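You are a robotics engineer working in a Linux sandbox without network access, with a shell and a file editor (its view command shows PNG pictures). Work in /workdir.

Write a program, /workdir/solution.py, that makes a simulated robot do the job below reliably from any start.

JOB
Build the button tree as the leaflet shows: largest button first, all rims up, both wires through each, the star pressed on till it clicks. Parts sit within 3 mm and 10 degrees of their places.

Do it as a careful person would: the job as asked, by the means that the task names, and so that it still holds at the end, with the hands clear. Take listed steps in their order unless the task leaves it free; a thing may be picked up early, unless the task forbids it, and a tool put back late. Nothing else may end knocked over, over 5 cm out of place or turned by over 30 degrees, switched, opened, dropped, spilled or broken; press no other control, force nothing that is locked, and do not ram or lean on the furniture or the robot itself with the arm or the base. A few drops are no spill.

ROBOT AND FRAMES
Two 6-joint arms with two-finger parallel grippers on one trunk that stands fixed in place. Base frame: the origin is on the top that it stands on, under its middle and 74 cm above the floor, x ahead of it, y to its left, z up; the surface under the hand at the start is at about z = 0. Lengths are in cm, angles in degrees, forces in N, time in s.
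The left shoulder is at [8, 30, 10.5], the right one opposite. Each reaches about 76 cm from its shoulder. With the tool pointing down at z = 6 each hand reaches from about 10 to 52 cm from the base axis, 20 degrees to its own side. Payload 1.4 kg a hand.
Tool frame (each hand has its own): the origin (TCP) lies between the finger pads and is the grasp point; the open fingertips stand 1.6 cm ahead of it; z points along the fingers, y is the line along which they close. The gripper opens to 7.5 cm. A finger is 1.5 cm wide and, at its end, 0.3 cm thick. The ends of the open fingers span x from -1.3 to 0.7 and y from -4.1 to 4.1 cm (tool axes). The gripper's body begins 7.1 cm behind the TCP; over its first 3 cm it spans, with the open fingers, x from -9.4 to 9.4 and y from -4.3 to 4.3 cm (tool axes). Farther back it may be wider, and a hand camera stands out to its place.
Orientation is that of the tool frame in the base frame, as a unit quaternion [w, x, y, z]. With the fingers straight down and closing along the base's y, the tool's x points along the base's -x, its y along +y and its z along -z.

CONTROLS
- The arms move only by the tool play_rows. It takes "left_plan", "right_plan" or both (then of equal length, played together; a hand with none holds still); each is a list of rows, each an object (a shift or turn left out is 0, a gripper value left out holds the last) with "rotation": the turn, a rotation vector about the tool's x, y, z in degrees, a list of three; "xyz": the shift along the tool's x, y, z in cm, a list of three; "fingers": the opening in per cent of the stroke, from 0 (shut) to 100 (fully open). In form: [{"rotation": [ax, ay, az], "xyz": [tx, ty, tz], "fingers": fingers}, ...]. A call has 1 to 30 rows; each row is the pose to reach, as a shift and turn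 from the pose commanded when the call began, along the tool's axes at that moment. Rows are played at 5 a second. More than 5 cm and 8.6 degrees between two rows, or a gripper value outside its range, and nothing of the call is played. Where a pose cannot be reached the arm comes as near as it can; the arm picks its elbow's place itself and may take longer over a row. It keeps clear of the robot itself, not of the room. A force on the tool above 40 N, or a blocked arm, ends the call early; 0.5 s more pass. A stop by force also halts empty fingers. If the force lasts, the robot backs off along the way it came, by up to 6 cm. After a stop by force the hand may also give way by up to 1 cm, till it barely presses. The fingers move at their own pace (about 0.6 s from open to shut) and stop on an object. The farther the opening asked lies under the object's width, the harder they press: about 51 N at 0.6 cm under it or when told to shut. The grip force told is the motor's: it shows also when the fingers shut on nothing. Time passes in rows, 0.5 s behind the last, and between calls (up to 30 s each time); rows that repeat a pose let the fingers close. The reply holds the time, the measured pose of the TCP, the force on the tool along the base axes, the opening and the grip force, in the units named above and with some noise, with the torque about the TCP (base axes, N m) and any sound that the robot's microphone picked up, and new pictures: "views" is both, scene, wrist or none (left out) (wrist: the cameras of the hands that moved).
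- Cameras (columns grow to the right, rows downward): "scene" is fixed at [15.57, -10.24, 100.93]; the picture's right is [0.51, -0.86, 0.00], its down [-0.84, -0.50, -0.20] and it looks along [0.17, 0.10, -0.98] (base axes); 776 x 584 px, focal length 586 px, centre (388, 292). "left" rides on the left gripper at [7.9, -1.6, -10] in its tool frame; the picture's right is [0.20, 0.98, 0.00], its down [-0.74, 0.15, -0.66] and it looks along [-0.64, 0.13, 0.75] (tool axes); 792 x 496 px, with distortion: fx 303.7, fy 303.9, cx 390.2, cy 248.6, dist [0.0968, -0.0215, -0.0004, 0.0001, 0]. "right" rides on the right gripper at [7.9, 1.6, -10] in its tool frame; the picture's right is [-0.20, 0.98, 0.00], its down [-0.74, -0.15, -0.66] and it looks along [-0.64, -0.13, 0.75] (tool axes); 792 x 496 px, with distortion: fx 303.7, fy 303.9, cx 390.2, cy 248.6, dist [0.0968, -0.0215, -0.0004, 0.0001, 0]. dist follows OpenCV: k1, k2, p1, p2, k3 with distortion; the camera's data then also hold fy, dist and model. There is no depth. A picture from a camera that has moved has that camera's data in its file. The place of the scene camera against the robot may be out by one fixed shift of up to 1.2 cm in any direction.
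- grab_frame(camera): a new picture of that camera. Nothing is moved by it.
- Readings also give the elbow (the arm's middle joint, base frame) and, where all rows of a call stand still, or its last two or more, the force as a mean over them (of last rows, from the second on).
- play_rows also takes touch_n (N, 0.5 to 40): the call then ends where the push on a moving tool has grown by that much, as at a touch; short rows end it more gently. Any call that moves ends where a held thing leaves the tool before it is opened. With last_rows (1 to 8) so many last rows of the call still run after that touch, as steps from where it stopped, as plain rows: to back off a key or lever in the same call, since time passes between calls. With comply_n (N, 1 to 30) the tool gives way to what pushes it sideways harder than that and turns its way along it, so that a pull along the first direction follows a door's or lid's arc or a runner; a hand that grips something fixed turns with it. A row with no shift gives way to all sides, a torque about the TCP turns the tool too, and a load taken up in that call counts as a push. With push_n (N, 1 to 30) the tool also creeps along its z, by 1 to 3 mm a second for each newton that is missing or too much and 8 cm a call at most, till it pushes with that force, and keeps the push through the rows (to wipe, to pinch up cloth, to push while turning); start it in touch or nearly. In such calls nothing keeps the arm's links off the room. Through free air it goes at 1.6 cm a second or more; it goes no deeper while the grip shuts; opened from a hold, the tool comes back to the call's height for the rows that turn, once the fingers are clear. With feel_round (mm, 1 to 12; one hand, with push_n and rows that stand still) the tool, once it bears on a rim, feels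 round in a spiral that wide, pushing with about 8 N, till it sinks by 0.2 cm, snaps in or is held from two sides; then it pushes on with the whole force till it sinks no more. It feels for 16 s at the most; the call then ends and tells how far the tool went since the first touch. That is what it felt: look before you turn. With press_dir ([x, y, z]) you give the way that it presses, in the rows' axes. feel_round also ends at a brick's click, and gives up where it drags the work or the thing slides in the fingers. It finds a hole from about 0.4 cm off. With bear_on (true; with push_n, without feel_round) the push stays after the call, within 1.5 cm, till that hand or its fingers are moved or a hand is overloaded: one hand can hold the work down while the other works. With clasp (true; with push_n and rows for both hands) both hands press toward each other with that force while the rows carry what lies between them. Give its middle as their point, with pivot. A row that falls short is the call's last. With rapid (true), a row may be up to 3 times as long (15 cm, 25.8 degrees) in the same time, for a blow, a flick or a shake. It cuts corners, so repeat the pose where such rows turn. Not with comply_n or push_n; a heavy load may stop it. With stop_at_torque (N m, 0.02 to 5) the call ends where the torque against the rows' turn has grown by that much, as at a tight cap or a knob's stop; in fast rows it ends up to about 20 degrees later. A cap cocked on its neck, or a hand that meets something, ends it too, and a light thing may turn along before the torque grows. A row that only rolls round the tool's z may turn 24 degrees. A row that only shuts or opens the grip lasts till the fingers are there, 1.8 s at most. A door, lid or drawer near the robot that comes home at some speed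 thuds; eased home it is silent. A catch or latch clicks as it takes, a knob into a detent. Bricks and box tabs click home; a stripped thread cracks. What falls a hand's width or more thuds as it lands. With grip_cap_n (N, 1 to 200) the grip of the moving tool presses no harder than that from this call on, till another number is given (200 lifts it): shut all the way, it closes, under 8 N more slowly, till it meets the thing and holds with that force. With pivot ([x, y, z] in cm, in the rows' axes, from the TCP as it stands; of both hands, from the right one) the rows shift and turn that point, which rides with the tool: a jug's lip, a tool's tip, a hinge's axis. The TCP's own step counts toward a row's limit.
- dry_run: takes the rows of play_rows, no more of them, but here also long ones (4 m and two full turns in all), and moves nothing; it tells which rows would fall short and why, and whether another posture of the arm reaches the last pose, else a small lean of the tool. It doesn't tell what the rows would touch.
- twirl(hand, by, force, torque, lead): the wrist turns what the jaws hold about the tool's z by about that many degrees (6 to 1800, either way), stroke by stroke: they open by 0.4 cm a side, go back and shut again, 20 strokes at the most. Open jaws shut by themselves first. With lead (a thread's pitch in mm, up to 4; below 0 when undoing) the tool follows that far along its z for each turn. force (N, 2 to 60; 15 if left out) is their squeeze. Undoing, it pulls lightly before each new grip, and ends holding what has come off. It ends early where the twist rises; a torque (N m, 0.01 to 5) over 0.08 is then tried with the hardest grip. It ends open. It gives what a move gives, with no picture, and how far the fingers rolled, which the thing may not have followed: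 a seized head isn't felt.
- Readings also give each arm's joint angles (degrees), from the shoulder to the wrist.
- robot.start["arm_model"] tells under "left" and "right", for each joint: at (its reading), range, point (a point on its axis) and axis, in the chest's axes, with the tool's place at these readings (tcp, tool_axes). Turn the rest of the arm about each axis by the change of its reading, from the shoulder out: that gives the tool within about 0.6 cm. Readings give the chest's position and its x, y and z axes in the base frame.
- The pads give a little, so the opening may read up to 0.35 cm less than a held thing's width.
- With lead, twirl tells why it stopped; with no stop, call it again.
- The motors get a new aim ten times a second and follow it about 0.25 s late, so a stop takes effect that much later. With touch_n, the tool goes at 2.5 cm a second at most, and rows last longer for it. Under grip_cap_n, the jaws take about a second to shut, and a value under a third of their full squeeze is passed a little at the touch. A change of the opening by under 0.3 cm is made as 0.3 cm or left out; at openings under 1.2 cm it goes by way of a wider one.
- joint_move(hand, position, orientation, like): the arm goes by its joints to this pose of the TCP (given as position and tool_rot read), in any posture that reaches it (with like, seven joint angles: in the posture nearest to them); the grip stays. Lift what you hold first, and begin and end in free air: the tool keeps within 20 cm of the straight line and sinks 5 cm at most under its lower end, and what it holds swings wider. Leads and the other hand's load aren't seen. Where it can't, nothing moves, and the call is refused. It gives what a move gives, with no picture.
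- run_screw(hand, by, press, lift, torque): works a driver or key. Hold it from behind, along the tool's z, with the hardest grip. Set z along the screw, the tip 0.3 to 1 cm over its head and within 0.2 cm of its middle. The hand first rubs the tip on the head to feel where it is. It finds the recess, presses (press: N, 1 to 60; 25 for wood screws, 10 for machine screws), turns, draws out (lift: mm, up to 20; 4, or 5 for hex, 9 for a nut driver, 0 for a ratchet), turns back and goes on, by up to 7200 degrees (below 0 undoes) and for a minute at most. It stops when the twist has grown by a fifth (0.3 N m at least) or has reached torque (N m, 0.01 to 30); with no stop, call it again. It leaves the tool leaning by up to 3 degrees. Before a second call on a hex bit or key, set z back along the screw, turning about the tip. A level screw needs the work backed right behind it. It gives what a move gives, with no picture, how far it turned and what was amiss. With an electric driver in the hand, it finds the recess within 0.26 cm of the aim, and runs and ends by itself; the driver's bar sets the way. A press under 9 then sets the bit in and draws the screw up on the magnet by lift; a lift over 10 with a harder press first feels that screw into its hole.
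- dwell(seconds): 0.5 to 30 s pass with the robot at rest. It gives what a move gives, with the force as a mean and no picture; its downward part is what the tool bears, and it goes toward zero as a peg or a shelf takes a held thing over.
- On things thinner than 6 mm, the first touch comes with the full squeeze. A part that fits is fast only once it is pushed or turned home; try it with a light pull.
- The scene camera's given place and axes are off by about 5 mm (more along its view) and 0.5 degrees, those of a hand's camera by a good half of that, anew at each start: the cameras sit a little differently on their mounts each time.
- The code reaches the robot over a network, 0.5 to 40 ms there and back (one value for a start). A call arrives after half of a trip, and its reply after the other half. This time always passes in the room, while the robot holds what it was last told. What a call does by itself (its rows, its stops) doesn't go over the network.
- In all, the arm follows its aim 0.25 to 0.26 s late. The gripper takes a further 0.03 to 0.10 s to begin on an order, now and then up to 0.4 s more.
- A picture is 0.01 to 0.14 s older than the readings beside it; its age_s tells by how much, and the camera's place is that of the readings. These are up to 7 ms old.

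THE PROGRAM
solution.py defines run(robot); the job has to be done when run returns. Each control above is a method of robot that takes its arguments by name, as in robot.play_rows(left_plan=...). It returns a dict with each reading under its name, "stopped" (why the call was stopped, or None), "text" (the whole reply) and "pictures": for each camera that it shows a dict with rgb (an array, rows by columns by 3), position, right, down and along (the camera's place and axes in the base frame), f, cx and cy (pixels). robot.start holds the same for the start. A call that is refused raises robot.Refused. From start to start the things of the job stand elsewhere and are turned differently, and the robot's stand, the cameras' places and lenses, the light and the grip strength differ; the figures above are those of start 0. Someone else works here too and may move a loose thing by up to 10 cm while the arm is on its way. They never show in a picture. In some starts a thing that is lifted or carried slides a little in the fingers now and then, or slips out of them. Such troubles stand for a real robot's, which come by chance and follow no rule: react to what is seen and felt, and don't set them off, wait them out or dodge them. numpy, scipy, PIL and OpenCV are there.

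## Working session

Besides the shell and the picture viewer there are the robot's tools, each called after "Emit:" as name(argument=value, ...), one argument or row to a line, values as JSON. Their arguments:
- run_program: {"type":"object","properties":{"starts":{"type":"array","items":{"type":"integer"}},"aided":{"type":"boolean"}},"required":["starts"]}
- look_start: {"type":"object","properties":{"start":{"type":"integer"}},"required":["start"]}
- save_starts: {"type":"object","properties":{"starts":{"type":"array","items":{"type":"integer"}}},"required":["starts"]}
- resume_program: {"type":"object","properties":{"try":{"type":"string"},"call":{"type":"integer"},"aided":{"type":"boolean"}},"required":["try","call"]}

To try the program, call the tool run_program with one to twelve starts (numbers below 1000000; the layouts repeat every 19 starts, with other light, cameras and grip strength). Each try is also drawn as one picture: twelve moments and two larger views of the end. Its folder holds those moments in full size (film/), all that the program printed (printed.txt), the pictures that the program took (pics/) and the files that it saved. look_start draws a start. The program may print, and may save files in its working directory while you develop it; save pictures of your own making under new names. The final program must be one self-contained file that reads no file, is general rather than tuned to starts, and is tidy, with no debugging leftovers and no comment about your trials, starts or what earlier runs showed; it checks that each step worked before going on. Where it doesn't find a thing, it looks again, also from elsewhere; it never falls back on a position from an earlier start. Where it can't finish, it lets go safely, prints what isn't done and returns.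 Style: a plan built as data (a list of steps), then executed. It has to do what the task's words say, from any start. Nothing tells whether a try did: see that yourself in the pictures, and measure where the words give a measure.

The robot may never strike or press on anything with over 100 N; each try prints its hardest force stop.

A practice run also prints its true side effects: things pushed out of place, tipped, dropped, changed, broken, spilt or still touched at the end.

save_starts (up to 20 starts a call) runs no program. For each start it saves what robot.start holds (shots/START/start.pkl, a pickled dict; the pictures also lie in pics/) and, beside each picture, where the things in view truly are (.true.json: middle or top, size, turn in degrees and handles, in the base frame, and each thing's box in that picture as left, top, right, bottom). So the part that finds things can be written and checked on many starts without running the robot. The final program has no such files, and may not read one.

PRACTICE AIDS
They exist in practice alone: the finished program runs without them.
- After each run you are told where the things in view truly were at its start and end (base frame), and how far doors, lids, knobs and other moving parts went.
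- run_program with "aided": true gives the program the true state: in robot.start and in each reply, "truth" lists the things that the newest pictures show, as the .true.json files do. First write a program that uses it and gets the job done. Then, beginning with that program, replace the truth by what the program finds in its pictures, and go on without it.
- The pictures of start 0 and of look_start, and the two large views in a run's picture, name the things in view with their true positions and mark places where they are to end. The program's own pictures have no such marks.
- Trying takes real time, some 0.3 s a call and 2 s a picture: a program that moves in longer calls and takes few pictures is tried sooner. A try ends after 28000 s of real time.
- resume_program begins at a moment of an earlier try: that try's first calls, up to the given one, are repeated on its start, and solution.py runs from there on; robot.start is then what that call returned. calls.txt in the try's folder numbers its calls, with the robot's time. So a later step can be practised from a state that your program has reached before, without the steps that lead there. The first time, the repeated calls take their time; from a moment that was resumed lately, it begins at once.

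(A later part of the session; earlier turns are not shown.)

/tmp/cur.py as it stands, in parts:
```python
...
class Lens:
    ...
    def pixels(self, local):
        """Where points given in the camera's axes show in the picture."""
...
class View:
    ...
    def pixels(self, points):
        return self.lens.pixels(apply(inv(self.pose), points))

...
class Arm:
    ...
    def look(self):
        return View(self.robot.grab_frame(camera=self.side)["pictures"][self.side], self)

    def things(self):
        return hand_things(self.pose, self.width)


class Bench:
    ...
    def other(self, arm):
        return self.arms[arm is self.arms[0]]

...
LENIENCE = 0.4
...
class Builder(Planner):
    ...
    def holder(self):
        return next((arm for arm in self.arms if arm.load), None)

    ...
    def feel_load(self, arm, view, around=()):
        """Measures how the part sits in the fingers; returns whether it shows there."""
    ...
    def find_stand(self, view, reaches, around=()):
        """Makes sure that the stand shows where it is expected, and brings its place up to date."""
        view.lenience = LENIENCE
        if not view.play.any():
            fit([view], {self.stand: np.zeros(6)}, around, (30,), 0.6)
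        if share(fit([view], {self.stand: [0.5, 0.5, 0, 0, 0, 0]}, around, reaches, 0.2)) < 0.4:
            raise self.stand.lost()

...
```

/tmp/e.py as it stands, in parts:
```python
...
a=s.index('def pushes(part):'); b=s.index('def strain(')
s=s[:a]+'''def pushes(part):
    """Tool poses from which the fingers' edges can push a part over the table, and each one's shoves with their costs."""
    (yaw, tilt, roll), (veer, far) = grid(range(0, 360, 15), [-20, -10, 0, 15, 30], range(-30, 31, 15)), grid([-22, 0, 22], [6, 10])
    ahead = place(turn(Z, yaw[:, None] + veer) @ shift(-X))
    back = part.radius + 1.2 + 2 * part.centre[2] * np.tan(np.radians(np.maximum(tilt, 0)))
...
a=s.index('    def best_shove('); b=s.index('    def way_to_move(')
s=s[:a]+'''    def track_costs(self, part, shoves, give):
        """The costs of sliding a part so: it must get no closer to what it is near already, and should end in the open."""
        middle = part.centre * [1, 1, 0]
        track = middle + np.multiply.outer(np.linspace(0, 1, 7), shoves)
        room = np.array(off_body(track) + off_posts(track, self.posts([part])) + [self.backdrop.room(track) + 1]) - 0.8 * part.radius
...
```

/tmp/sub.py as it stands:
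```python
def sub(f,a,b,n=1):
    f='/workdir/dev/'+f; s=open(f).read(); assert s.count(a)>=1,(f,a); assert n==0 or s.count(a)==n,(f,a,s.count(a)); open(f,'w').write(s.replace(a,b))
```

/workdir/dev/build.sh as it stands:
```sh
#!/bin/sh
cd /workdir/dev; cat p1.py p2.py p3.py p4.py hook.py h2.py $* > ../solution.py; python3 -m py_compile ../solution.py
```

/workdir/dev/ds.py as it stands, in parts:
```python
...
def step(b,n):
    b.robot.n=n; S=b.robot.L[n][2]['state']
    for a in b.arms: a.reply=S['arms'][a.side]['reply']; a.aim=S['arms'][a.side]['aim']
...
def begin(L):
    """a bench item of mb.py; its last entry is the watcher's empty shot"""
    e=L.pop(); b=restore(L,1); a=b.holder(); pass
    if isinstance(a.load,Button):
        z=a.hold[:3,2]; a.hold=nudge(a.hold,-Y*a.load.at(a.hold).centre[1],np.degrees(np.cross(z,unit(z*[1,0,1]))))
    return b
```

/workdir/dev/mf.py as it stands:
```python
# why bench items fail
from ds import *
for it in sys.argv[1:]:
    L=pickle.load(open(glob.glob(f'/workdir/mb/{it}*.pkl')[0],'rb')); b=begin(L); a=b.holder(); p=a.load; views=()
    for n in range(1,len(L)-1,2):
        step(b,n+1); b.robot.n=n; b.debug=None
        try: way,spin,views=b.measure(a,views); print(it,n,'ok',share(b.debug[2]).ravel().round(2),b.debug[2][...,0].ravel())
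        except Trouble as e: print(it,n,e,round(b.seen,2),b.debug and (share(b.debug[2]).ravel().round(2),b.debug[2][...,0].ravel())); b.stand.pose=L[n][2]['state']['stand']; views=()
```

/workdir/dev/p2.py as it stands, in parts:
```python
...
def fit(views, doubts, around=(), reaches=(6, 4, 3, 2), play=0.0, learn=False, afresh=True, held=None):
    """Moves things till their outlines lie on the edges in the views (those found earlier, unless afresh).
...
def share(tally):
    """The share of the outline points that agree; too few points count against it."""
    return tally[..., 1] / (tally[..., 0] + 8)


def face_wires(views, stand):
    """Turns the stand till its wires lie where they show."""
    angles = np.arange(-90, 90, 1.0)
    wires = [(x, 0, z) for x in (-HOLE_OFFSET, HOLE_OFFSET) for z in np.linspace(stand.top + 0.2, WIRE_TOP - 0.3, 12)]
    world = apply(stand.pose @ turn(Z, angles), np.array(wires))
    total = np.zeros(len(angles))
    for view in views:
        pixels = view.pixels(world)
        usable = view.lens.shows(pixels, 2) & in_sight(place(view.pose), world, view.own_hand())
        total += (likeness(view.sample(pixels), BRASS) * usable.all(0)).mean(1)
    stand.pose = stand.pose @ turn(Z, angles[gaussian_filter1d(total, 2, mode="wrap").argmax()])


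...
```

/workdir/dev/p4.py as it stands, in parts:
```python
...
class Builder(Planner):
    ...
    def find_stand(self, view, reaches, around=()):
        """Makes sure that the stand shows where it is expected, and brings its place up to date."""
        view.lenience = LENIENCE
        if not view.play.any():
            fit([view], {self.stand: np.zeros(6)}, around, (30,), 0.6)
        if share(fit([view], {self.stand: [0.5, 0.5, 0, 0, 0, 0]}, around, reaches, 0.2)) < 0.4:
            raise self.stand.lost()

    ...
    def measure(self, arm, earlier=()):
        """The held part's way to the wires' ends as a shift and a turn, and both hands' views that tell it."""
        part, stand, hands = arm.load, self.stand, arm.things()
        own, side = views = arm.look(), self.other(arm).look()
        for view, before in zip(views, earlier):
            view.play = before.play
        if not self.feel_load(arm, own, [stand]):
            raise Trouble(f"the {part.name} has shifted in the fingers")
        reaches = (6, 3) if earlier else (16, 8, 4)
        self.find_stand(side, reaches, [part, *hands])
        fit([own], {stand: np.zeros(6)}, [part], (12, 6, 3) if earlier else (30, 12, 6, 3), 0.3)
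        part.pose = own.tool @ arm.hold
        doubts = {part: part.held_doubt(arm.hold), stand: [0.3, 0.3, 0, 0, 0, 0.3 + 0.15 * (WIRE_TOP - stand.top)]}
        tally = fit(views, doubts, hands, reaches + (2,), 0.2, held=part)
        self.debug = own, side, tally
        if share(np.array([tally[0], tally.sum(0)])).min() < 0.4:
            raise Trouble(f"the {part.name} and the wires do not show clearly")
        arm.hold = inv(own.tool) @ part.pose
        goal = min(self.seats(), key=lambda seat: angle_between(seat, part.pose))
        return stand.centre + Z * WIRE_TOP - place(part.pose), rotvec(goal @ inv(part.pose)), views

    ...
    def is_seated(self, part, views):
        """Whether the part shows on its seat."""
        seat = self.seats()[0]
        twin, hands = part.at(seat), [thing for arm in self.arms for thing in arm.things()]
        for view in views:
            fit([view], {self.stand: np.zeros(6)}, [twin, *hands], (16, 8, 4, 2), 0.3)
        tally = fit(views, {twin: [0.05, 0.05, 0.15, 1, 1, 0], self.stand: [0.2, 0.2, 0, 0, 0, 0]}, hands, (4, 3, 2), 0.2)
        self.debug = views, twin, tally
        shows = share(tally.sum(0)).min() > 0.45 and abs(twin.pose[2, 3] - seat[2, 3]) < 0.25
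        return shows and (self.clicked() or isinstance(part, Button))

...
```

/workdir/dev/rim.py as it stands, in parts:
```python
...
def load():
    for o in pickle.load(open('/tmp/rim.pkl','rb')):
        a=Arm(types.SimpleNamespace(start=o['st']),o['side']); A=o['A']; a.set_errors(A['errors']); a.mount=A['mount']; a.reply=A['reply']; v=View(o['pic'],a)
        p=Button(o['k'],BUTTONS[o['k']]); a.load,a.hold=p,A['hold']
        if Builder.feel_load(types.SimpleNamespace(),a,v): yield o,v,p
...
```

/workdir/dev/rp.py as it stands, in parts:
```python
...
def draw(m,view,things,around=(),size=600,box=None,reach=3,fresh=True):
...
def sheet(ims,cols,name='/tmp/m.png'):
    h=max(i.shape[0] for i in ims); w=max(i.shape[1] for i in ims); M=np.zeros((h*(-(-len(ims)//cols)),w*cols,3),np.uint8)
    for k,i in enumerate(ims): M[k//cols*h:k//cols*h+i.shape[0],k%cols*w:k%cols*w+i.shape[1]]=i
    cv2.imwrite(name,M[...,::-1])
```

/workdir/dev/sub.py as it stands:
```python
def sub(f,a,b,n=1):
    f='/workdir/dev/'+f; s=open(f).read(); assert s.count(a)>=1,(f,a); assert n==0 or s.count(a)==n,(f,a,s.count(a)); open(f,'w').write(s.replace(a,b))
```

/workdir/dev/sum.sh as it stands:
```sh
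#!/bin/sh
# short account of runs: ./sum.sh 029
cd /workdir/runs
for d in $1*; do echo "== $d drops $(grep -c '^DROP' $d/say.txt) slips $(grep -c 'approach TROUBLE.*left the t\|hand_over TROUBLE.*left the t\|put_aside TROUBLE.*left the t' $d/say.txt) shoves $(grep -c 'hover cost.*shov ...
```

View /tmp/m.png

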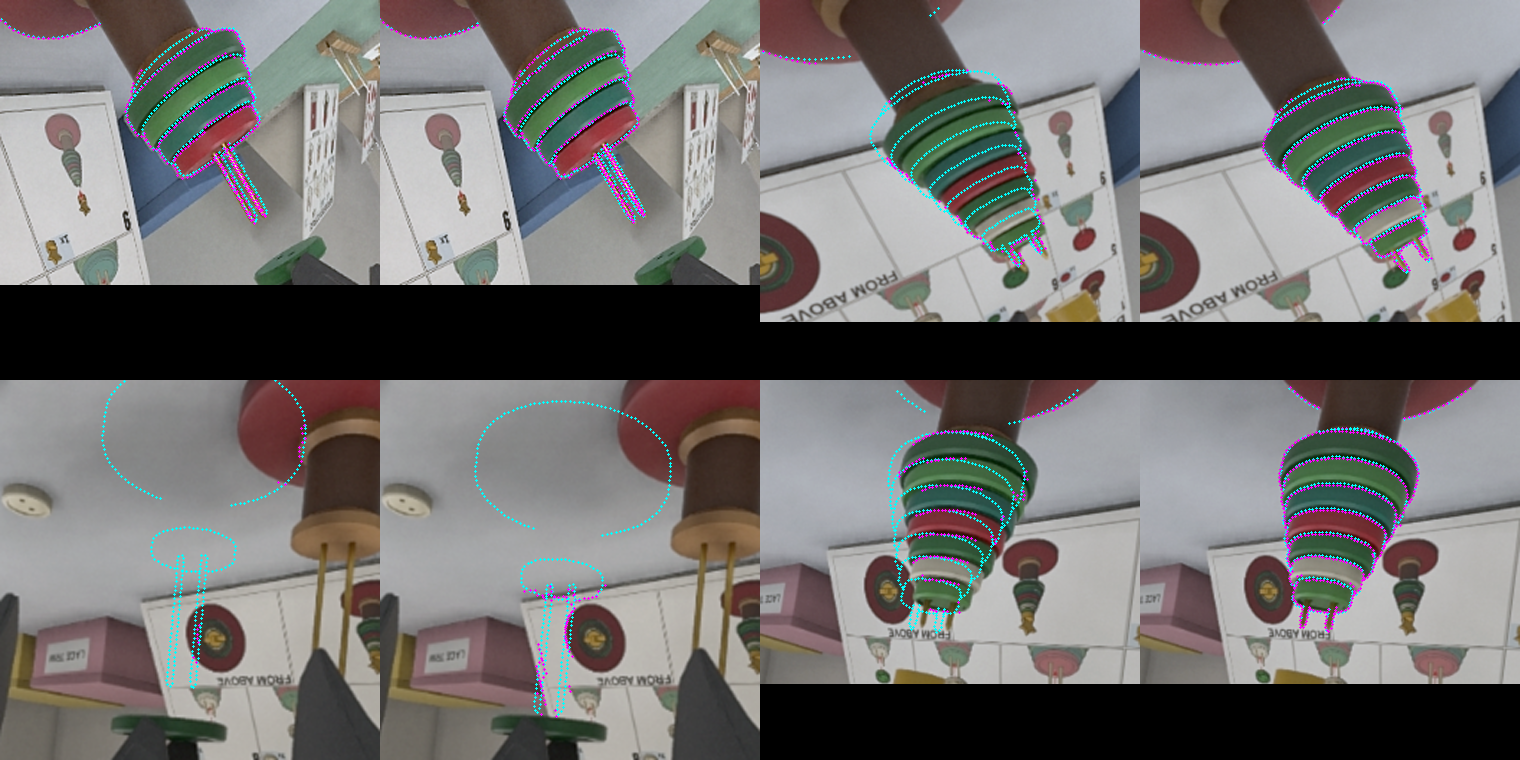

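```bash
cd /workdir/dev && export OMP_NUM_THREADS=1 && python3 - <<'E'
from sub import sub
sub('p2.py','''def face_wires(views, stand):''','''def lock_on(view, thing, doubt, around, reaches, play):
    """Fits a thing in one view, and again while the fit is poor; returns the share of its outline that agrees."""
    for _ in range(3):
        seen = share(fit([view], {thing: doubt}, around, reaches, play))[0, 0]
        if seen > 0.55:
            break
    return seen


def face_wires(views, stand):''')
sub('p4.py','''        if share(fit([view], {self.stand: [0.5, 0.5, 0, 0, 0, 0]}, around, reaches, 0.2)) < 0.4:''','''        if lock_on(view, self.stand, [0.5, 0.5, 0, 0, 0, 0], around, reaches, 0.2) < 0.4:''')
sub('p4.py','''        fit([own], {stand: np.zeros(6)}, [part], (12, 6, 3) if earlier else (30, 12, 6, 3), 0.3)''','''        lock_on(own, stand, np.zeros(6), [part], (12, 6, 3) if earlier else (30, 12, 6, 3), 0.3)''')
sub('p4.py','''            fit([view], {self.stand: np.zeros(6)}, [twin, *hands], (16, 8, 4, 2), 0.3)''','''            lock_on(view, self.stand, np.zeros(6), [twin, *hands], (16, 8, 4, 2), 0.3)''')
E
python3 mf.py 023_start118_295 024_start204_606 031_start313_39_ 031_start313_504 | cut -c1-150; ./build.sh; grep -n "TROUBLE" ../runs/031_start319/say.txt ../runs/031_start316/say.txt ../runs/031_start318/say.txt | cut -c1-170; grep -n "is_seated False" ../runs/03*/say.txt | cut -c1-200
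```

```text
023_start118_295 1 the stand is not where it was 0.81 None
024_start204_606 1 ok [0.88 0.64 0.73 0.41] [ 58. 503.  69. 422.]
024_start204_606 3 ok [0.86 0.67 0.77 0.65] [ 55. 507.  74. 422.]
024_start204_606 5 ok [0.84 0.66 0.81 0.69] [ 55. 502.  75. 420.]
024_start204_606 7 ok [0.85 0.68 0.8  0.69] [ 56. 502.  74. 419.]
024_start204_606 9 ok [0.84 0.68 0.8  0.7 ] [ 55. 502.  74. 418.]
024_start204_606 11 ok [0.86 0.71 0.7  0.69] [ 55. 496.  78. 391.]
031_start313_39_ 1 the stand is not where it was 0.78 None
031_start313_504 1 the star and the wires do not show clearly 0.89 (array([0.59, 0.19, 0.28, 0.7 ]), array([ 61., 262.,  58., 399.]))
../runs/031_start319/say.txt:138:[452s #430] check TROUBLE the 2.6 cm button is not on its seat
../runs/031_start316/say.txt:146:[475s #418] hover TROUBLE the star does not stay in sight
../runs/031_start316/say.txt:147:[475s #418] take TROUBLE the star does not stay in sight
../runs/031_start316/say.txt:148:[475s #418] fetch TROUBLE the star does not stay in sight
../runs/031_start318/say.txt:148:[497s #455] thread TROUBLE the stand is not where it was
../runs/030_start310/say.txt:246:[798s #818-818 cpu0.3] is_seated False z 10.10 [0.44 0.46 0.03 0.81] truth (array([ -5.9, -51.3, -73.6]), 60.0, 180)
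../runs/030_start310/say.txt:249:[827s #832-832 cpu0.6] is_seated False z 10.07 [0.13 0.52 0.02 0.66 0.03 0.62 0.02 0.6 ] truth (array([ -5.9, -51.3, -73.6]), 60.0, 180)
../runs/031_start310/say.txt:147:[472s #511-511 cpu0.3] is_seated False z 10.21 [0.13 0.59 0.08 0.66] truth (array([31.1,  4.3, 13. ]), -36.0, 26)
../runs/031_start310/say.txt:150:[500s #525-525 cpu0.6] is_seated False z 10.30 [0.08 0.68 0.03 0.6  0.05 0.7  0.01 0.58] truth (array([31.1,  4.3, 13. ]), -36.0, 26)
../runs/031_start319/say.txt:137:[452s #430-430 cpu0.3] is_seated False z 10.97 [0.48 0.62 0.18 0.21] truth (array([16.8,  6.7, 11.4]), 146.0, 0)
```

```bash
cd /workdir/dev && export OMP_NUM_THREADS=1 && cat > sv2.py <<'E'
from ds import *
ims=[]
L=pickle.load(open(glob.glob(f'/workdir/mb/031_start313_504*.pkl')[0],'rb')); b=begin(L); a=b.holder(); p=a.load
step(b,2); b.robot.n=1; own,side=a.look(),b.other(a).look(); b.feel_load(a,own,[b.stand]); b.find_stand(side,(16,8,4),[p,*a.things()])
px=own.pixels((b.stand.centre+Z*9)[None])[0]; box=np.r_[px-110,px+110]
ims.append(draw(own,[b.stand],[p],box=box,size=480))
for i in range(2):
    print(share(fit([own],{b.stand:np.zeros(6)},[p],(30,12,6,3),0.3)),own.play); ims.append(draw(own,[b.stand],[p],box=box,size=480))
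L=pickle.load(open(glob.glob(f'/workdir/mb/023_start118_295*.pkl')[0],'rb')); b=begin(L); a=b.holder(); p=a.load
step(b,2); b.robot.n=1; own,side=a.look(),b.other(a).look(); side.lenience=LENIENCE
for i in range(3): print(share(fit([side],{b.stand:[.5,.5,0,0,0,0]},a.things(),(16,8,4),.2)), share(fit([side],{b.stand:[.5,.5,0,0,0,0]},a.things(),(2,),.2)))
px=side.pixels((b.stand.centre+Z*8)[None])[0]; box=np.r_[px-70,px+70]
ims.append(draw(side,[b.stand],a.things(),box=box,size=480))
sheet(ims,4)
E
python3 sv2.py
```

```text
[[0.22]] [-0.18 -0.11 -0.11 -0.06 -0.07 -0.1 ]
[[0.22]] [-0.2  -0.13 -0.11 -0.06 -0.05 -0.13]
[[0.36]] [[0.54]]
[[0.39]] [[0.53]]
[[0.41]] [[0.58]]
```

View /tmp/m.png

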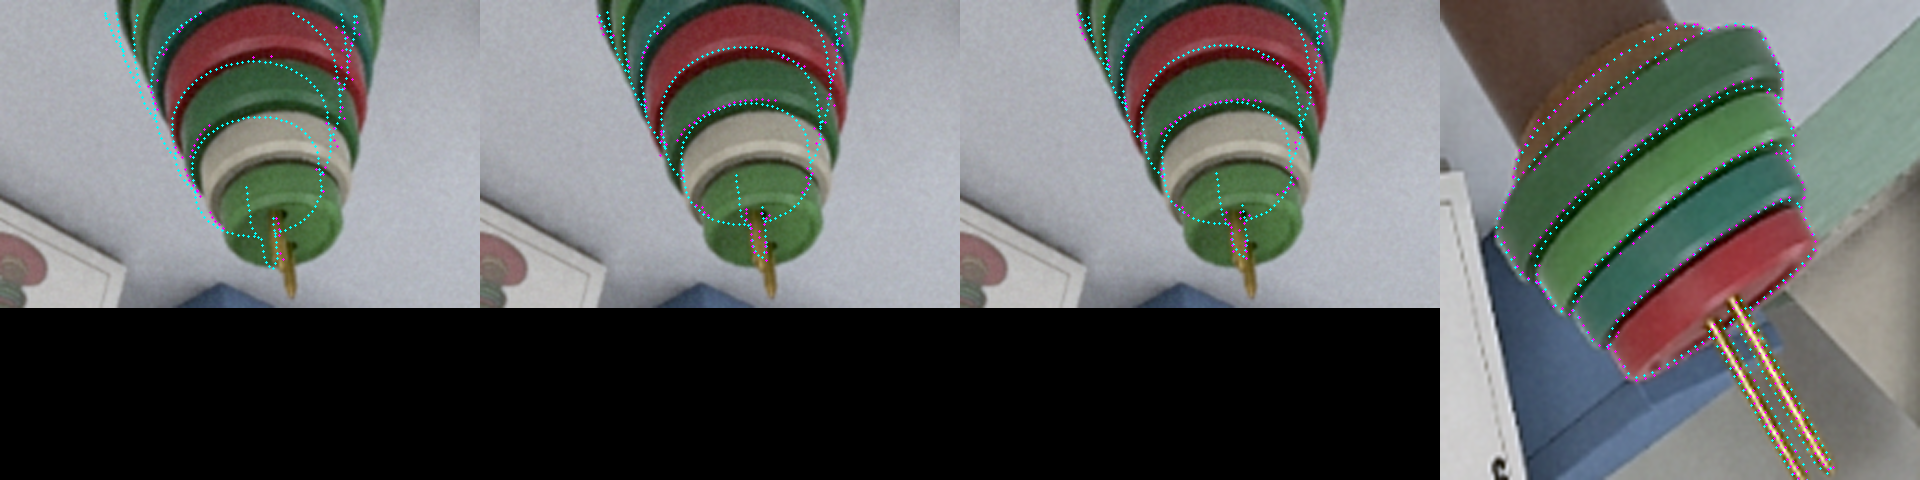

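```bash
cd /workdir/dev && export OMP_NUM_THREADS=1 && python3 - <<'E'
from sub import sub
sub('p4.py','''        reaches = (6, 3) if earlier else (16, 8, 4)
''','''        reaches = (6, 3, 2) if earlier else (16, 8, 4, 2)
''')
sub('p4.py','''tally = fit(views, doubts, hands, reaches + (2,), 0.2, held=part)''','''tally = fit(views, doubts, hands, reaches, 0.2, held=part)''')
sub('p4.py','''(12, 6, 3) if earlier else (30, 12, 6, 3), 0.3)''','''(12, 6, 3, 2) if earlier else (30, 12, 6, 3, 2), 0.3)''')
E
python3 mf.py 023_start118_295 | cut -c1-150; ./build.sh; df -h /workdir | tail -1; du -sh ../runs
```

```text
023_start118_295 1 ok [0.81 0.71 0.83 0.59] [ 80. 437.  40. 366.]
/dev/vda        252G   31G   51G  38% /
23G	../runs
```

Emit:
run_program(
  starts=[310,314,400,401,402,403,404,406,407,408],
  aided=true,
)

```text
start 310: the program ran to its end; ended at 619 s after 582 calls; force stops 0; side effects: none; picture: runs/032_start310/film.png
truly, at the start (base frame, cm): tree stand middle [31.1, 4.5, 6.4], turned -50.0 degrees; coat button middle [35.9, -12.5, 0.4], turned -19.0 degrees; coat button middle [14.7, 19.6, 0.4], turned 105.0 degrees; coat button middle [43.0, 30.1, 0.4], turned 161.0 degrees; coat button middle [26.8, -9.4, 0.4], turned -170.0 degrees; coat button middle [36.0, 28.7, 0.4], turned 4.0 degrees; coat button middle [45.9, -1.3, 0.4], turned -20.0 degrees; coat button middle [34.5, 16.0, 0.4], turned -73.0 degrees; tree star middle [15.7, -2.4, 0.9], turned -159.0 degrees; stock box middle [66.5, -27.5, 4.1], turned -90.0 degrees; stock box middle [66.5, 44.5, 4.1], turned -90.0 degrees; leaflet middle [61.5, 5.9, 13.3], turned -92.0 degrees; stock box middle [66.5, -47.5, 4.1], turned -90.0 degrees
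truly, at the end (base frame, cm): tree stand middle [31.1, 4.5, 6.4], turned -50.0 degrees; coat button middle [31.1, 4.5, 6.6], turned -51.0 degrees; coat button middle [31.1, 4.6, 7.4], turned -52.0 degrees; coat button middle [31.1, 4.5, 8.2], turned 128.0 degrees; coat button middle [31.1, 4.5, 9.0], turned 129.0 degrees; coat button middle [31.1, 4.5, 9.8], turned -53.0 degrees; coat button middle [31.1, 4.6, 10.6], turned -50.0 degrees; coat button middle [31.0, 4.6, 11.4], turned -51.0 degrees; tree star middle [31.1, 4.5, 14.1], turned 130.0 degrees; stock box middle [66.5, -27.5, 4.1], turned -90.0 degrees; stock box middle [66.5, -47.5, 4.1], turned -90.0 degrees; stock box middle [66.5, 44.5, 4.1], turned -90.0 degrees
press the star on: the left arm was stopped: stopped in row 17 (left hand): the held thing left the tool; the commanded pose is now the measured one
The button tree is built.

start 314: the program ran to its end; ended at 514 s after 469 calls; force stops 0; side effects: none; picture: runs/032_start314/film.png
truly, at the start (base frame, cm): tree stand middle [23.6, 7.7, 6.4], turned 3.0 degrees; coat button middle [40.8, -5.4, 0.4], turned -148.0 degrees; coat button middle [29.9, 21.2, 0.4], turned 171.0 degrees; coat button middle [39.8, 37.3, 0.4], turned 12.0 degrees; coat button middle [23.6, -5.5, 0.4], turned 11.0 degrees; coat button middle [21.6, 24.6, 0.4], turned -106.0 degrees; coat button middle [40.9, 9.1, 0.4], turned -74.0 degrees; coat button middle [33.0, 7.8, 0.4], turned -41.0 degrees; tree star middle [16.8, -13.4, 0.9], turned -148.0 degrees; stock box middle [66.5, -27.5, 4.1], turned -90.0 degrees; stock box middle [66.5, 44.5, 4.1], turned -90.0 degrees; leaflet middle [60.8, 5.0, 13.3], turned -79.0 degrees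; stock box middle [66.5, -47.5, 4.1], turned -90.0 degrees
truly, at the end (base frame, cm): tree stand middle [23.6, 7.7, 6.4], turned 3.0 degrees; coat button middle [23.6, 7.8, 6.6], turned -176.0 degrees; coat button middle [23.5, 7.7, 7.4], turned -176.0 degrees; coat button middle [23.5, 7.7, 8.2], turned 1.0 degrees; coat button middle [23.6, 7.8, 9.0], turned 3.0 degrees; coat button middle [23.6, 7.8, 9.8], turned -177.0 degrees; coat button middle [23.5, 7.8, 10.6], turned -176.0 degrees; coat button middle [23.5, 7.8, 11.4], turned 3.0 degrees; tree star middle [23.6, 7.7, 14.1], turned -176.0 degrees; stock box middle [66.5, -27.5, 4.1], turned -90.0 degrees; stock box middle [66.5, -47.5, 4.1], turned -90.0 degrees; stock box middle [66.5, 44.5, 4.1], turned -90.0 degrees
The button tree is built.

start 400: the program ran to its end; ended at 522 s after 495 calls; force stops 0; side effects: none; picture: runs/032_start400/film.png
truly, at the start (base frame, cm): tree stand middle [39.2, 2.0, 6.4], turned -8.0 degrees; coat button middle [37.5, -24.8, 0.4], turned 88.0 degrees; coat button middle [25.6, -7.5, 0.4], turned 70.0 degrees; coat button middle [42.7, 19.8, 0.4], turned 14.0 degrees; coat button middle [12.7, -10.7, 0.4], turned 23.0 degrees; coat button middle [34.3, 25.3, 0.4], turned -178.0 degrees; coat button middle [48.1, -9.0, 0.4], turned -135.0 degrees; coat button middle [50.9, 1.3, 0.4], turned 151.0 degrees; tree star middle [33.2, -14.9, 0.9], turned -175.0 degrees; stock box middle [66.5, -32.5, 4.1], turned -90.0 degrees; stock box middle [66.5, 39.5, 4.1], turned -90.0 degrees; leaflet middle [66.0, 7.3, 13.3], turned -84.0 degrees; stock box middle [66.5, -52.5, 4.1], turned -90.0 degrees
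truly, at the end (base frame, cm): tree stand middle [39.2, 2.0, 6.4], turned -8.0 degrees; coat button middle [39.2, 2.0, 6.6], turned 172.0 degrees; coat button middle [39.3, 2.0, 7.4], turned 172.0 degrees; coat button middle [39.2, 2.1, 8.2], turned -8.0 degrees; coat button middle [39.3, 2.0, 9.0], turned 172.0 degrees; coat button middle [39.2, 2.1, 9.8], turned 173.0 degrees; coat button middle [39.2, 2.0, 10.6], turned 168.0 degrees; coat button middle [39.3, 2.0, 11.4], turned 172.0 degrees; tree star middle [39.2, 2.0, 14.1], turned 171.0 degrees; cottage roof middle [24.0, 74.5, 4.5], turned -90.0 degrees; stock box middle [66.5, -32.5, 4.1], turned -90.0 degrees; stock box middle [66.5, 39.5, 4.1], turned -90.0 degrees
The button tree is built.

start 401: the program ran to its end; ended at 652 s after 615 calls; force stops 0; side effects: none; picture: runs/032_start401/film.png
truly, at the start (base frame, cm): tree stand middle [39.3, 5.4, 6.4], turned -69.0 degrees; coat button middle [38.2, -18.9, 0.4], turned 150.0 degrees; coat button middle [33.0, -7.3, 0.4], turned 97.0 degrees; coat button middle [42.3, 28.2, 0.4], turned 29.0 degrees; coat button middle [23.2, -2.7, 0.4], turned 107.0 degrees; coat button middle [23.2, 24.7, 0.4], turned -167.0 degrees; coat button middle [45.7, -11.8, 0.4], turned 18.0 degrees; coat button middle [14.4, 11.0, 0.4], turned 90.0 degrees; tree star middle [12.8, -21.5, 0.9], turned -13.0 degrees; stock box middle [66.5, 34.5, 4.1], turned -90.0 degrees; stock box middle [66.5, -37.5, 4.1], turned -90.0 degrees; leaflet middle [62.4, -4.5, 13.3], turned -93.0 degrees; stock box middle [66.5, -57.5, 4.1], turned -90.0 degrees; gable panel middle [45.4, 70.4, 4.4], turned -90.0 degrees; cottage roof middle [24.0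, 69.5, 4.5], turned -90.0 degrees
truly, at the end (base frame, cm): tree stand middle [39.3, 5.4, 6.4], turned -69.0 degrees; coat button middle [39.3, 5.4, 6.6], turned 114.0 degrees; coat button middle [39.3, 5.4, 7.4], turned 111.0 degrees; coat button middle [39.3, 5.4, 8.2], turned -69.0 degrees; coat button middle [39.4, 5.5, 9.0], turned 110.0 degrees; coat button middle [39.3, 5.5, 9.8], turned 111.0 degrees; coat button middle [39.3, 5.4, 10.6], turned 112.0 degrees; coat button middle [39.4, 5.4, 11.4], turned 111.0 degrees; tree star middle [39.3, 5.4, 14.1], turned 111.0 degrees; cottage roof middle [24.0, 69.5, 4.5], turned -90.0 degrees; stock box middle [66.5, -37.5, 4.1], turned -90.0 degrees; stock box middle [66.5, 34.5, 4.1], turned -90.0 degrees; stitched fir middle [36.9, 73.5, 4.0], turned -90.0 degrees
thread the 2.6 cm button: the fingers do not shut squarely on the 2.6 cm button
The button tree is built.

start 402: the program ran to its end; ended at 759 s after 645 calls; force stops 0; side effects: none; picture: runs/032_start402/film.png
truly, at the start (base frame, cm): tree stand middle [14.1, 7.0, 6.4], turned -164.0 degrees; coat button middle [44.8, -20.9, 0.4], turned 151.0 degrees; coat button middle [31.6, 17.2, 0.4], turned 177.0 degrees; coat button middle [46.0, 23.8, 0.4], turned -67.0 degrees; coat button middle [31.9, -13.4, 0.4], turned 66.0 degrees; coat button middle [19.8, 16.8, 0.4], turned -5.0 degrees; coat button middle [32.8, -5.7, 0.4], turned 77.0 degrees; coat button middle [42.4, 9.9, 0.4], turned 12.0 degrees; tree star middle [22.0, -23.5, 0.9], turned 34.0 degrees; stock box middle [66.5, -32.5, 4.1], turned -90.0 degrees; stock box middle [66.5, 39.5, 4.1], turned -90.0 degrees; stock box middle [66.5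, -52.5, 4.1], turned -90.0 degrees; leaflet middle [61.9, 0.7, 13.3], turned -93.0 degrees
truly, at the end (base frame, cm): tree stand middle [14.1, 7.0, 6.4], turned -164.0 degrees; coat button middle [14.1, 7.0, 6.6], turned -165.0 degrees; coat button middle [14.1, 7.0, 7.4], turned -164.0 degrees; coat button middle [14.1, 7.0, 8.2], turned -164.0 degrees; coat button middle [14.1, 7.0, 9.0], turned -165.0 degrees; coat button middle [14.1, 7.0, 9.8], turned 14.0 degrees; coat button middle [14.1, 7.0, 10.6], turned 14.0 degrees; coat button middle [14.1, 7.0, 11.4], turned 15.0 degrees; tree star middle [14.1, 7.0, 14.1], turned 15.0 degrees; stock box middle [66.5, 39.5, 4.1], turned -90.0 degrees; cottage roof middle [24.0, 74.5, 4.5], turned -90.0 degrees; stock box middle [66.5, -32.5, 4.1], turned -90.0 degrees
thread the 4.8 cm button: the left arm was stopped: stopped in row 17 (left hand): the held thing left the tool; the commanded pose is now the measured one
thread the 4.3 cm button: the 4.3 cm button is not on its seat
press the star on: the star does not stay in sight
press the star on: the right arm was stopped: stopped in row 6 (right hand): the held thing left the tool; the commanded pose is now the measured one
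The button tree is built.

start 403: the program ran to its end; ended at 569 s after 538 calls; force stops 0; side effects: none; picture: runs/032_start403/film.png
truly, at the start (base frame, cm): tree stand middle [39.6, 7.8, 6.4], turned -139.0 degrees; coat button middle [35.9, -20.3, 0.4], turned 74.0 degrees; coat button middle [15.7, 6.7, 0.4], turned 10.0 degrees; coat button middle [32.0, 23.9, 0.4], turned 73.0 degrees; coat button middle [32.9, -3.7, 0.4], turned -19.0 degrees; coat button middle [23.6, 20.7, 0.4], turned 11.0 degrees; coat button middle [19.1, -0.4, 0.4], turned 57.0 degrees; coat button middle [24.3, 3.3, 0.4], turned -6.0 degrees; tree star middle [23.7, -11.7, 0.9], turned -166.0 degrees; stock box middle [61.5, 34.5, 4.1], turned -90.0 degrees; stock box middle [61.5, -37.5, 4.1], turned -90.0 degrees; leaflet middle [59.6, -1.1, 13.3], turned -88.0 degrees; stock box middle [61.5, -57.5, 4.1], turned -90.0 degrees; gable panel middle [40.4, 70.4, 4.4], turned -90.0 degrees
truly, at the end (base frame, cm): tree stand middle [39.6, 7.8, 6.4], turned -139.0 degrees; coat button middle [39.6, 7.8, 6.6], turned 41.0 degrees; coat button middle [39.6, 7.8, 7.4], turned 40.0 degrees; coat button middle [39.6, 7.8, 8.2], turned 40.0 degrees; coat button middle [39.5, 7.8, 9.0], turned 41.0 degrees; coat button middle [39.6, 7.8, 9.8], turned 39.0 degrees; coat button middle [39.6, 7.8, 10.6], turned 37.0 degrees; coat button middle [39.6, 7.8, 11.4], turned 41.0 degrees; tree star middle [39.6, 7.8, 14.1], turned -141.0 degrees; stock box middle [61.5, 34.5, 4.1], turned -90.0 degrees; cottage roof middle [19.0, 69.5, 4.5], turned -90.0 degrees; gable panel middle [40.4, 70.4, 4.4], turned -90.0 degrees; stock box middle [61.5, -37.5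, 4.1], turned -90.0 degrees; stitched fir middle [31.9, 73.5, 4.0], turned -90.0 degrees
The button tree is built.

start 404: the program ran to its end; ended at 628 s after 563 calls; force stops 0; side effects: none; picture: runs/032_start404/film.png
truly, at the start (base frame, cm): tree stand middle [36.8, 12.1, 6.4], turned 87.0 degrees; coat button middle [36.9, -6.9, 0.4], turned 132.0 degrees; coat button middle [26.4, 19.4, 0.4], turned -155.0 degrees; coat button middle [38.7, 42.3, 0.4], turned 67.0 degrees; coat button middle [16.2, -1.4, 0.4], turned 163.0 degrees; coat button middle [15.9, 26.5, 0.4], turned 12.0 degrees; coat button middle [47.8, 5.1, 0.4], turned -153.0 degrees; coat button middle [41.1, 28.3, 0.4], turned -115.0 degrees; tree star middle [24.7, -19.2, 0.9], turned 127.0 degrees; stock box middle [66.5, -22.5, 4.1], turned -90.0 degrees; stock box middle [66.5, -42.5, 4.1], turned -90.0 degrees; leaflet middle [67.6, 15.2, 13.3], turned -91.0 degrees; stock box middle [66.5, 49.5, 4.1], turned -90.0 degrees
truly, at the end (base frame, cm): tree stand middle [36.6, 12.0, 6.4], turned 84.0 degrees; coat button middle [36.6, 12.0, 6.6], turned 85.0 degrees; coat button middle [36.6, 12.1, 7.4], turned -96.0 degrees; coat button middle [36.6, 12.1, 8.2], turned -97.0 degrees; coat button middle [36.6, 12.1, 9.0], turned -97.0 degrees; coat button middle [36.6, 12.0, 9.8], turned 80.0 degrees; coat button middle [36.6, 12.0, 10.6], turned -101.0 degrees; coat button middle [36.6, 12.1, 11.4], turned -101.0 degrees; tree star middle [36.6, 12.0, 14.1], turned -99.0 degrees; stock box middle [66.5, -42.5, 4.1], turned -90.0 degrees; stock box middle [66.5, -22.5, 4.1], turned -90.0 degrees; stock box middle [66.5, 49.5, 4.1], turned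 -90.0 degrees
The button tree is built.

start 406: the program ran to its end; ended at 547 s after 507 calls; force stops 0; side effects: none; picture: runs/032_start406/film.png
truly, at the start (base frame, cm): tree stand middle [26.4, 5.7, 6.4], turned 137.0 degrees; coat button middle [39.5, -18.5, 0.4], turned -128.0 degrees; coat button middle [25.4, 23.9, 0.4], turned 180.0 degrees; coat button middle [31.1, 39.0, 0.4], turned 155.0 degrees; coat button middle [20.6, -6.2, 0.4], turned 1.0 degrees; coat button middle [13.9, 34.9, 0.4], turned 109.0 degrees; coat button middle [42.2, 1.6, 0.4], turned 76.0 degrees; coat button middle [43.1, 12.2, 0.4], turned -150.0 degrees; tree star middle [28.1, -22.6, 0.9], turned -46.0 degrees; stock box middle [61.5, -27.5, 4.1], turned -90.0 degrees; stock box middle [61.5, 44.5, 4.1], turned -90.0 degrees; leaflet middle [57.4, 7.3, 13.3], turned -89.0 degrees; stock box middle [61.5, -47.5, 4.1], turned -90.0 degrees
truly, at the end (base frame, cm): tree stand middle [26.4, 5.7, 6.4], turned 137.0 degrees; coat button middle [26.4, 5.7, 6.6], turned -42.0 degrees; coat button middle [26.4, 5.8, 7.4], turned 134.0 degrees; coat button middle [26.4, 5.8, 8.2], turned 139.0 degrees; coat button middle [26.4, 5.7, 9.0], turned -43.0 degrees; coat button middle [26.4, 5.7, 9.8], turned -43.0 degrees; coat button middle [26.4, 5.7, 10.6], turned 138.0 degrees; coat button middle [26.4, 5.8, 11.4], turned 135.0 degrees; tree star middle [26.4, 5.7, 14.1], turned 137.0 degrees; stock box middle [61.5, -27.5, 4.1], turned -90.0 degrees; stock box middle [61.5, 44.5, 4.1], turned -90.0 degrees; stock box middle [61.5, -47.5, 4.1], turned -90.0 degrees; leaflet middle [57.4, 7.3, 13.3], turned -89.0 degrees
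The button tree is built.

start 407: the program ran to its end; ended at 943 s after 815 calls; force stops 0; side effects: none; picture: runs/032_start407/film.png
truly, at the start (base frame, cm): tree stand middle [42.8, -16.9, 6.4], turned 50.0 degrees; coat button middle [33.6, -33.6, 0.4], turned -152.0 degrees; coat button middle [34.9, 8.5, 0.4], turned 36.0 degrees; coat button middle [35.6, 24.5, 0.4], turned 103.0 degrees; coat button middle [22.0, -22.0, 0.4], turned 122.0 degrees; coat button middle [8.9, 4.4, 0.4], turned -28.0 degrees; coat button middle [30.0, -7.7, 0.4], turned -63.0 degrees; coat button middle [45.0, -5.5, 0.4], turned 10.0 degrees; tree star middle [12.9, -22.5, 0.9], turned -86.0 degrees; stock box middle [66.5, 29.5, 4.1], turned -90.0 degrees; stock box middle [66.5, -42.5, 4.1], turned -90.0 degrees; leaflet middle [64.2, -6.5, 13.3], turned -83.0 degrees; gable panel middle [45.4, 65.4, 4.4], turned -90.0 degrees; stock box middle [66.5, -62.5, 4.1], turned -90.0 degrees
truly, at the end (base frame, cm): tree stand middle [42.8, -16.9, 6.4], turned 50.0 degrees; coat button middle [42.8, -16.9, 6.6], turned 51.0 degrees; coat button middle [42.8, -16.9, 7.4], turned 50.0 degrees; coat button middle [42.8, -16.8, 8.2], turned 52.0 degrees; coat button middle [42.8, -16.9, 9.0], turned 51.0 degrees; coat button middle [42.8, -16.9, 9.8], turned -128.0 degrees; coat button middle [42.8, -16.9, 10.6], turned -128.0 degrees; coat button middle [42.8, -16.9, 11.4], turned -128.0 degrees; tree star middle [42.8, -16.9, 14.1], turned -128.0 degrees; stock box middle [66.5, -42.5, 4.1], turned -90.0 degrees; stock box middle [66.5, 29.5, 4.1], turned -90.0 degrees
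thread the 5.8 cm button: the right arm was stopped: stopped in row 10 (right hand): the held thing left the tool; the commanded pose is now the measured one
thread the 5.3 cm button: the right arm was stopped: stopped in row 6 (right hand): the held thing left the tool; the commanded pose is now the measured one
thread the 4.8 cm button: the right arm was stopped: stopped in row 21 (right hand): the held thing left the tool; the commanded pose is now the measured one
thread the 3.8 cm button: the right arm was stopped: stopped in row 18 (right hand): the held thing left the tool; the commanded pose is now the measured one
thread the 2.6 cm button: the right arm was stopped: stopped in row 14 (right hand): the held thing left the tool; the commanded pose is now the measured one
The button tree is built.

start 408: the program ran to its end; ended at 674 s after 665 calls; force stops 0; side effects: none; picture: runs/032_start408/film.png
truly, at the start (base frame, cm): tree stand middle [37.2, 8.2, 6.4], turned -121.0 degrees; coat button middle [35.5, -18.6, 0.4], turned 132.0 degrees; coat button middle [25.9, 2.8, 0.4], turned -176.0 degrees; coat button middle [42.3, 25.2, 0.4], turned 158.0 degrees; coat button middle [20.3, -13.8, 0.4], turned -101.0 degrees; coat button middle [21.5, 20.9, 0.4], turned 143.0 degrees; coat button middle [35.2, -5.4, 0.4], turned -31.0 degrees; coat button middle [48.5, 9.3, 0.4], turned -79.0 degrees; tree star middle [10.7, -16.3, 0.9], turned -84.0 degrees; stock box middle [66.5, -32.5, 4.1], turned -90.0 degrees; stock box middle [66.5, 39.5, 4.1], turned -90.0 degrees; leaflet middle [65.7, 4.3, 13.3], turned -96.0 degrees; stock box middle [66.5, -52.5, 4.1], turned -90.0 degrees
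truly, at the end (base frame, cm): tree stand middle [37.2, 8.2, 6.4], turned -121.0 degrees; coat button middle [37.2, 8.2, 6.6], turned -121.0 degrees; coat button middle [37.2, 8.3, 7.4], turned -123.0 degrees; coat button middle [37.2, 8.3, 8.2], turned 58.0 degrees; coat button middle [37.3, 8.2, 9.0], turned -123.0 degrees; coat button middle [37.2, 8.2, 9.8], turned -122.0 degrees; coat button middle [37.2, 8.3, 10.6], turned 59.0 degrees; coat button middle [37.3, 8.3, 11.4], turned -121.0 degrees; tree star middle [37.2, 8.2, 14.1], turned -122.0 degrees; stock box middle [66.5, -32.5, 4.1], turned -90.0 degrees; cottage roof middle [24.0, 74.5, 4.5], turned -90.0 degrees; stock box middle [66.5, 39.5, 4.1], turned -90.0 degrees
thread the 5.3 cm button: the left arm was stopped: stopped in row 6 (left hand): the held thing left the tool; the commanded pose is now the measured one
thread the 3.8 cm button: the left arm was stopped: stopped in row 5 (left hand): the held thing left the tool; the commanded pose is now the measured one
press the star on: the star does not come to rest over the wires
The button tree is built.
```

```bash
cd /workdir/dev; ./sum.sh 032; cp ../solution.py sol_032.py; for f in p1 p2 p3 p4; do cp $f.py ${f}_r032.py; done; echo; grep -B14 "star does not come to rest" ../runs/032_start408/say.txt | cut -c1-175 | head -16; echo; grep -B3 -A4 "is_seated False" ../runs/032_start402/say.txt | cut -c1-200; echo; grep -B8 -A6 "hover TROUBLE" ../runs/032_start402/say.txt | cut -c1-200; echo; grep -B4 -A8 "shut_on TROUBLE" ../runs/032_start401/say.txt | cut -c1-200
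```

```text
== 032_start310 drops 0 slips 1 shoves 0 seated 0 0 0 0 0 0 0 0  end t 619.2 calls 582 cpu 65.3
== 032_start314 drops 0 slips 0 shoves 0 seated 0 0 0 0 0 0 0 0  end t 514.0 calls 469 cpu 59.6
== 032_start400 drops 0 slips 0 shoves 0 seated 0 0 0 0 0 0 0 0  end t 522.0 calls 495 cpu 58.7
== 032_start401 drops 0 slips 0 shoves 0 seated 0 0 0 0 0 0 0 0  end t 651.8 calls 615 cpu 67.1
== 032_start402 drops 0 slips 1 shoves 0 seated 0 0 0 0 0 0 0 0  end t 758.8 calls 645 cpu 84.4
== 032_start403 drops 0 slips 0 shoves 0 seated 0 0 0 0 0 0 0 0  end t 568.9 calls 538 cpu 64.6
== 032_start404 drops 0 slips 0 shoves 0 seated 0 0 0 0 0 0 0 0  end t 627.5 calls 563 cpu 63.3
== 032_start406 drops 0 slips 0 shoves 1 seated 0 0 0 0 0 0 0 0  end t 546.8 calls 507 cpu 62.4
== 032_start407 drops 0 slips 5 shoves 0 seated 0 0 0 0 0 0 0 0  end t 943.2 calls 815 cpu 98.0
== 032_start408 drops 0 slips 1 shoves 0 seated 0 0 0 0 0 0 0 0  end t 673.8 calls 665 cpu 70.4

[563s #520-520 cpu0.0] feel_load True seen 0.88 hold [ 1.05 -0.02  3.38] w 0.75 tilt 94.3 star: e[0.25 0.45] z17.36 yaw e12 truth (array([ 36.6, -22.6,  17.4]), 154.0, 90)
[580s #520-530 cpu0.8] approach 
   #532 way [-0.35 -0.14 -1.93] spin [-3.3  3.  -0.5] sh [0.86 0.83 0.8  0.73] true way [-0.2 -0.1] z 17.0 yaw 0 tilt 4 F [0.5 0.4 0.1] 
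   #539 way [ 0.08 -0.01 -0.76] spin [ 0.   0.5 -1.3] sh [0.81 0.86 0.72 0.77] true way [ 0.1 -0.1] z 16.0 yaw 0 tilt 1 F [-1.2 -1.7 -2.1] 
   #546 way [-0.05 -0.16 -0.46] spin [ 0.7  0.1 -1.4] sh [0.86 0.84 0.76 0.77] true way [ 0.  -0.2] z 15.7 yaw 0 tilt 1 F [0.2 0.2 2. ] 
   #553 way [ 0.1   0.02 -0.16] spin [ 1.2 -0.2 -1.6] sh [0.81 0.85 0.75 0.76] true way [ 0.1 -0.1] z 15.4 yaw 0 tilt 1 F [0.5 0.3 0.2] 
   #560 way [0.23 0.18 0.11] spin [ 1.4 -0.4 -1.7] sh [0.86 0.82 0.79 0.76] true way [0.2 0.1] z 15.1 yaw 0 tilt 1 F [3.6 3.7 1.5] 
   #563 way [-0.11 -0.2  -1.78] spin [-0.5  1.1 -2. ] sh [0.84 0.83 0.78 0.79] true way [-0.1 -0.2] z 17.0 yaw 0 tilt 1 F [-2.6 -2.9 -2.8] 
   #570 way [-0.   -0.03 -0.85] spin [ 0.4 -0.5 -0.4] sh [0.84 0.85 0.8  0.77] true way [ 0.  -0.1] z 16.1 yaw 2 tilt 1 F [-2.6 -2.4 -2.2] 
   #577 way [-0.01  0.13 -0.02] spin [ 1.5 -1.3 -0.4] sh [0.85 0.84 0.78 0.75] true way [-0.1  0.1] z 15.3 yaw 2 tilt 1 F [2.9 2.4 1.5] 
   #580 way [-0.22 -0.08 -1.45] spin [-0.2 -0.1 -0.3] sh [0.84 0.85 0.76 0.79] true way [-0.2 -0.1] z 16.6 yaw 2 tilt 0 F [-1.1 -1.5 -1.7] 
   #587 way [ 0.06  0.24 -0.54] spin [ 1.3 -1.1 -0.3] sh [0.86 0.86 0.66 0.78] true way [0.  0.2] z 15.8 yaw 2 tilt 1 F [2.1 3.1 1.4] 
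   #594 way [-0.3  -0.18 -0.7 ] spin [-1.1  0.5 -0.3] sh [0.81 0.85 0.73 0.78] true way [-0.3 -0.2] z 15.9 yaw 2 tilt 0 F [-2.5 -3.4 -1.3] 
   #601 way [-0.01  0.14 -0.1 ] spin [ 1.2 -1.  -0.4] sh [0.84 0.84 0.73 0.76] true way [0.  0.1] z 15.3 yaw 2 tilt 1 F [-1.1 -0.1 -1.4] 
[627s #606] thread TROUBLE the star does not come to rest over the wires

[196s #158-158 cpu0.0] feel_load True seen 0.89 hold [0.44 0.01 1.73] w 4.65 tilt 1.0 4.8 cm button: e[ 0.32 -0.  ] z4.12 yaw e-1 truth (array([46.1, 23.9,  4.5]), -67.0, 0)
[205s #161] approach TROUBLE the left arm was stopped: stopped in row 17 (left hand): the held thing left the tool; the commanded pose is now the measured one
[206s #162-162 cpu0.0] pin_stand stand: e[ 0.66 -0.21] z0.00 yaw e-1 n0
[237s #175-175 cpu0.5] is_seated False z 7.76 [0.03 0.76 0.02 0.79 0.03 0.77 0.03 0.81] truth (array([20.7,  3.5,  0.4]), 171.0, 0)
[237s #161-175 cpu2.3] recover 
[237s #175-175 cpu0.0] pin_stand stand: e[ 0.63 -0.16] z0.00 yaw e-1 n0
[247s #175-179 cpu1.9] hover cost 31.4 right shove None
[255s #179-189 cpu0.1] close_in 4.8 cm button right w 6.6 at [20.95  3.48  1.72] tilt 35 q [ 57.  24.  11.  57.  35. -94.] 4.8 cm button: e[-0.2   0.22] z0.17 yaw e-1 F [-2.1 -3.5  2.6]
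--
   #321 way [-0.02  0.03  0.78] spin [-0.2  0.1 -0.1] sh [0.79 0.79 0.63 0.75] true way [0.  0.1] z 12.6 yaw 1 tilt 1 F [0.  1.8 0.6] 
[381s #284-321 cpu2.6] thread 
   #325 true way [0.  0.1] z 9.3 yaw 1 tilt 1 F [-0.2  0.6  0.9] 
[389s #329-329 cpu0.4] is_seated False z 8.49 [0.69 0.7  0.09 0.19] truth (array([14.1,  7. ,  9. ]), -165.0, 0)
[389s #329] check TROUBLE the 4.3 cm button is not on its seat
[389s #329-329 cpu0.0] pin_stand stand: e[ 1.06 -0.03] z0.00 yaw e-2 n0
[421s #342-342 cpu0.6] is_seated True z 8.60 [0.37 0.67 0.77 0.66 0.74 0.76 0.74 0.74] truth (array([14.1,  7. ,  9. ]), -165.0, 0)
[421s #329-342 cpu1.3] recover 

   #484 true way [0. 0.] z 13.2 yaw 1 tilt 1 F [-0.2  0.6 -0.4] 
   #485 true way [-0.1  0.1] z 13.1 yaw 1 tilt 2 F [ 0.4 -0.1  1.5] 
   #486 true way [0. 0.] z 12.8 yaw 1 tilt 1 F [ 0.5 -0.9  0.4] 
   #488 way [-0.05  0.01  0.48] spin [-0.6  0.4 -1. ] sh [0.84 0.72 0.52 0.77] true way [0. 0.] z 12.8 yaw 1 tilt 1 F [ 0.5 -0.9  0.4] 
[561s #465-488 cpu2.6] thread 
   #492 true way [-0.1  0. ] z 11.5 yaw 1 tilt 1 F [-0.2  0.6 -0.3] 
[568s #496-496 cpu0.4] is_seated True z 10.95 [0.81 0.7  0.72 0.57] truth (array([14.1,  7. , 11.4]), 15.0, 0)
[568s #496-496 cpu0.0] pin_stand stand: e[ 0.74 -0.12] z0.00 yaw e-1 n0
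[641s #536] hover TROUBLE the star does not stay in sight
[641s #536] take TROUBLE the star does not stay in sight
[641s #536] fetch TROUBLE the star does not stay in sight
[641s #536-536 cpu0.0] recover 
[651s #536-542 cpu1.1] hover cost 6.9 right shove None
[655s #542-547 cpu0.2] close_in star right w 4.21 at [ 21.2  -22.58   2.27] tilt 10 q [ 33. -21.  55.  57.  10. -94.] star: e[-0.28  0.37] z1.40 yaw e0 F [-0.4 -0.3  0.6]
[658s #549] take TROUBLE the right arm was stopped: stopped in row 6 (right hand): the held thing left the tool; the commanded pose is now the measured one

[435s #417-417 cpu0.7] is_seated True z 10.17 [0.46 0.57 0.79 0.77] truth (array([39.3,  5.4, 10.6]), 112.0, 0)
[435s #417-417 cpu0.0] pin_stand stand: e[0.2  0.03] z-0.00 yaw e1 n0
[443s #417-420 cpu0.7] hover cost 2.1 left shove None
[459s #420-440 cpu0.2] close_in 2.6 cm button left w 4.41 at [14.28 11.28  1.75] tilt 30 q [-56. -25.  60.  31. -20.  40.] 2.6 cm button: e[-0.16 -0.32] z-0.10 yaw e0 F [ 0.4  1.  -1.2]
[462s #442] shut_on TROUBLE the fingers do not shut squarely on the 2.6 cm button
[462s #442] take TROUBLE the fingers do not shut squarely on the 2.6 cm button
[462s #442] fetch TROUBLE the fingers do not shut squarely on the 2.6 cm button
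[463s #442-443 cpu0.0] recover 
[483s #443-450 cpu2.5] hover cost 1.1 left shove None
[495s #450-465 cpu0.2] close_in 2.6 cm button left w 4.37 at [16.57 19.27  1.77] tilt 25 q [-32. -25.  59.  56. -25.  88.] 2.6 cm button: e[-0.38 -0.34] z-0.17 yaw e1 F [-1.6  2.2  4.3]
[498s #468-468 cpu0.0] feel_load True seen 0.84 hold [0.48 0.03 1.84] w 2.51 tilt 2.6 2.6 cm button: e[-0.27 -0.22] z4.08 yaw e2 truth (array([17. , 18.9,  4.5]), 20.0, 3)
[498s #467-468 cpu0.1] inspect relief [[20.5, 24.6, 25.4], []] above True
[508s #468-472 cpu0.9] approach 
```

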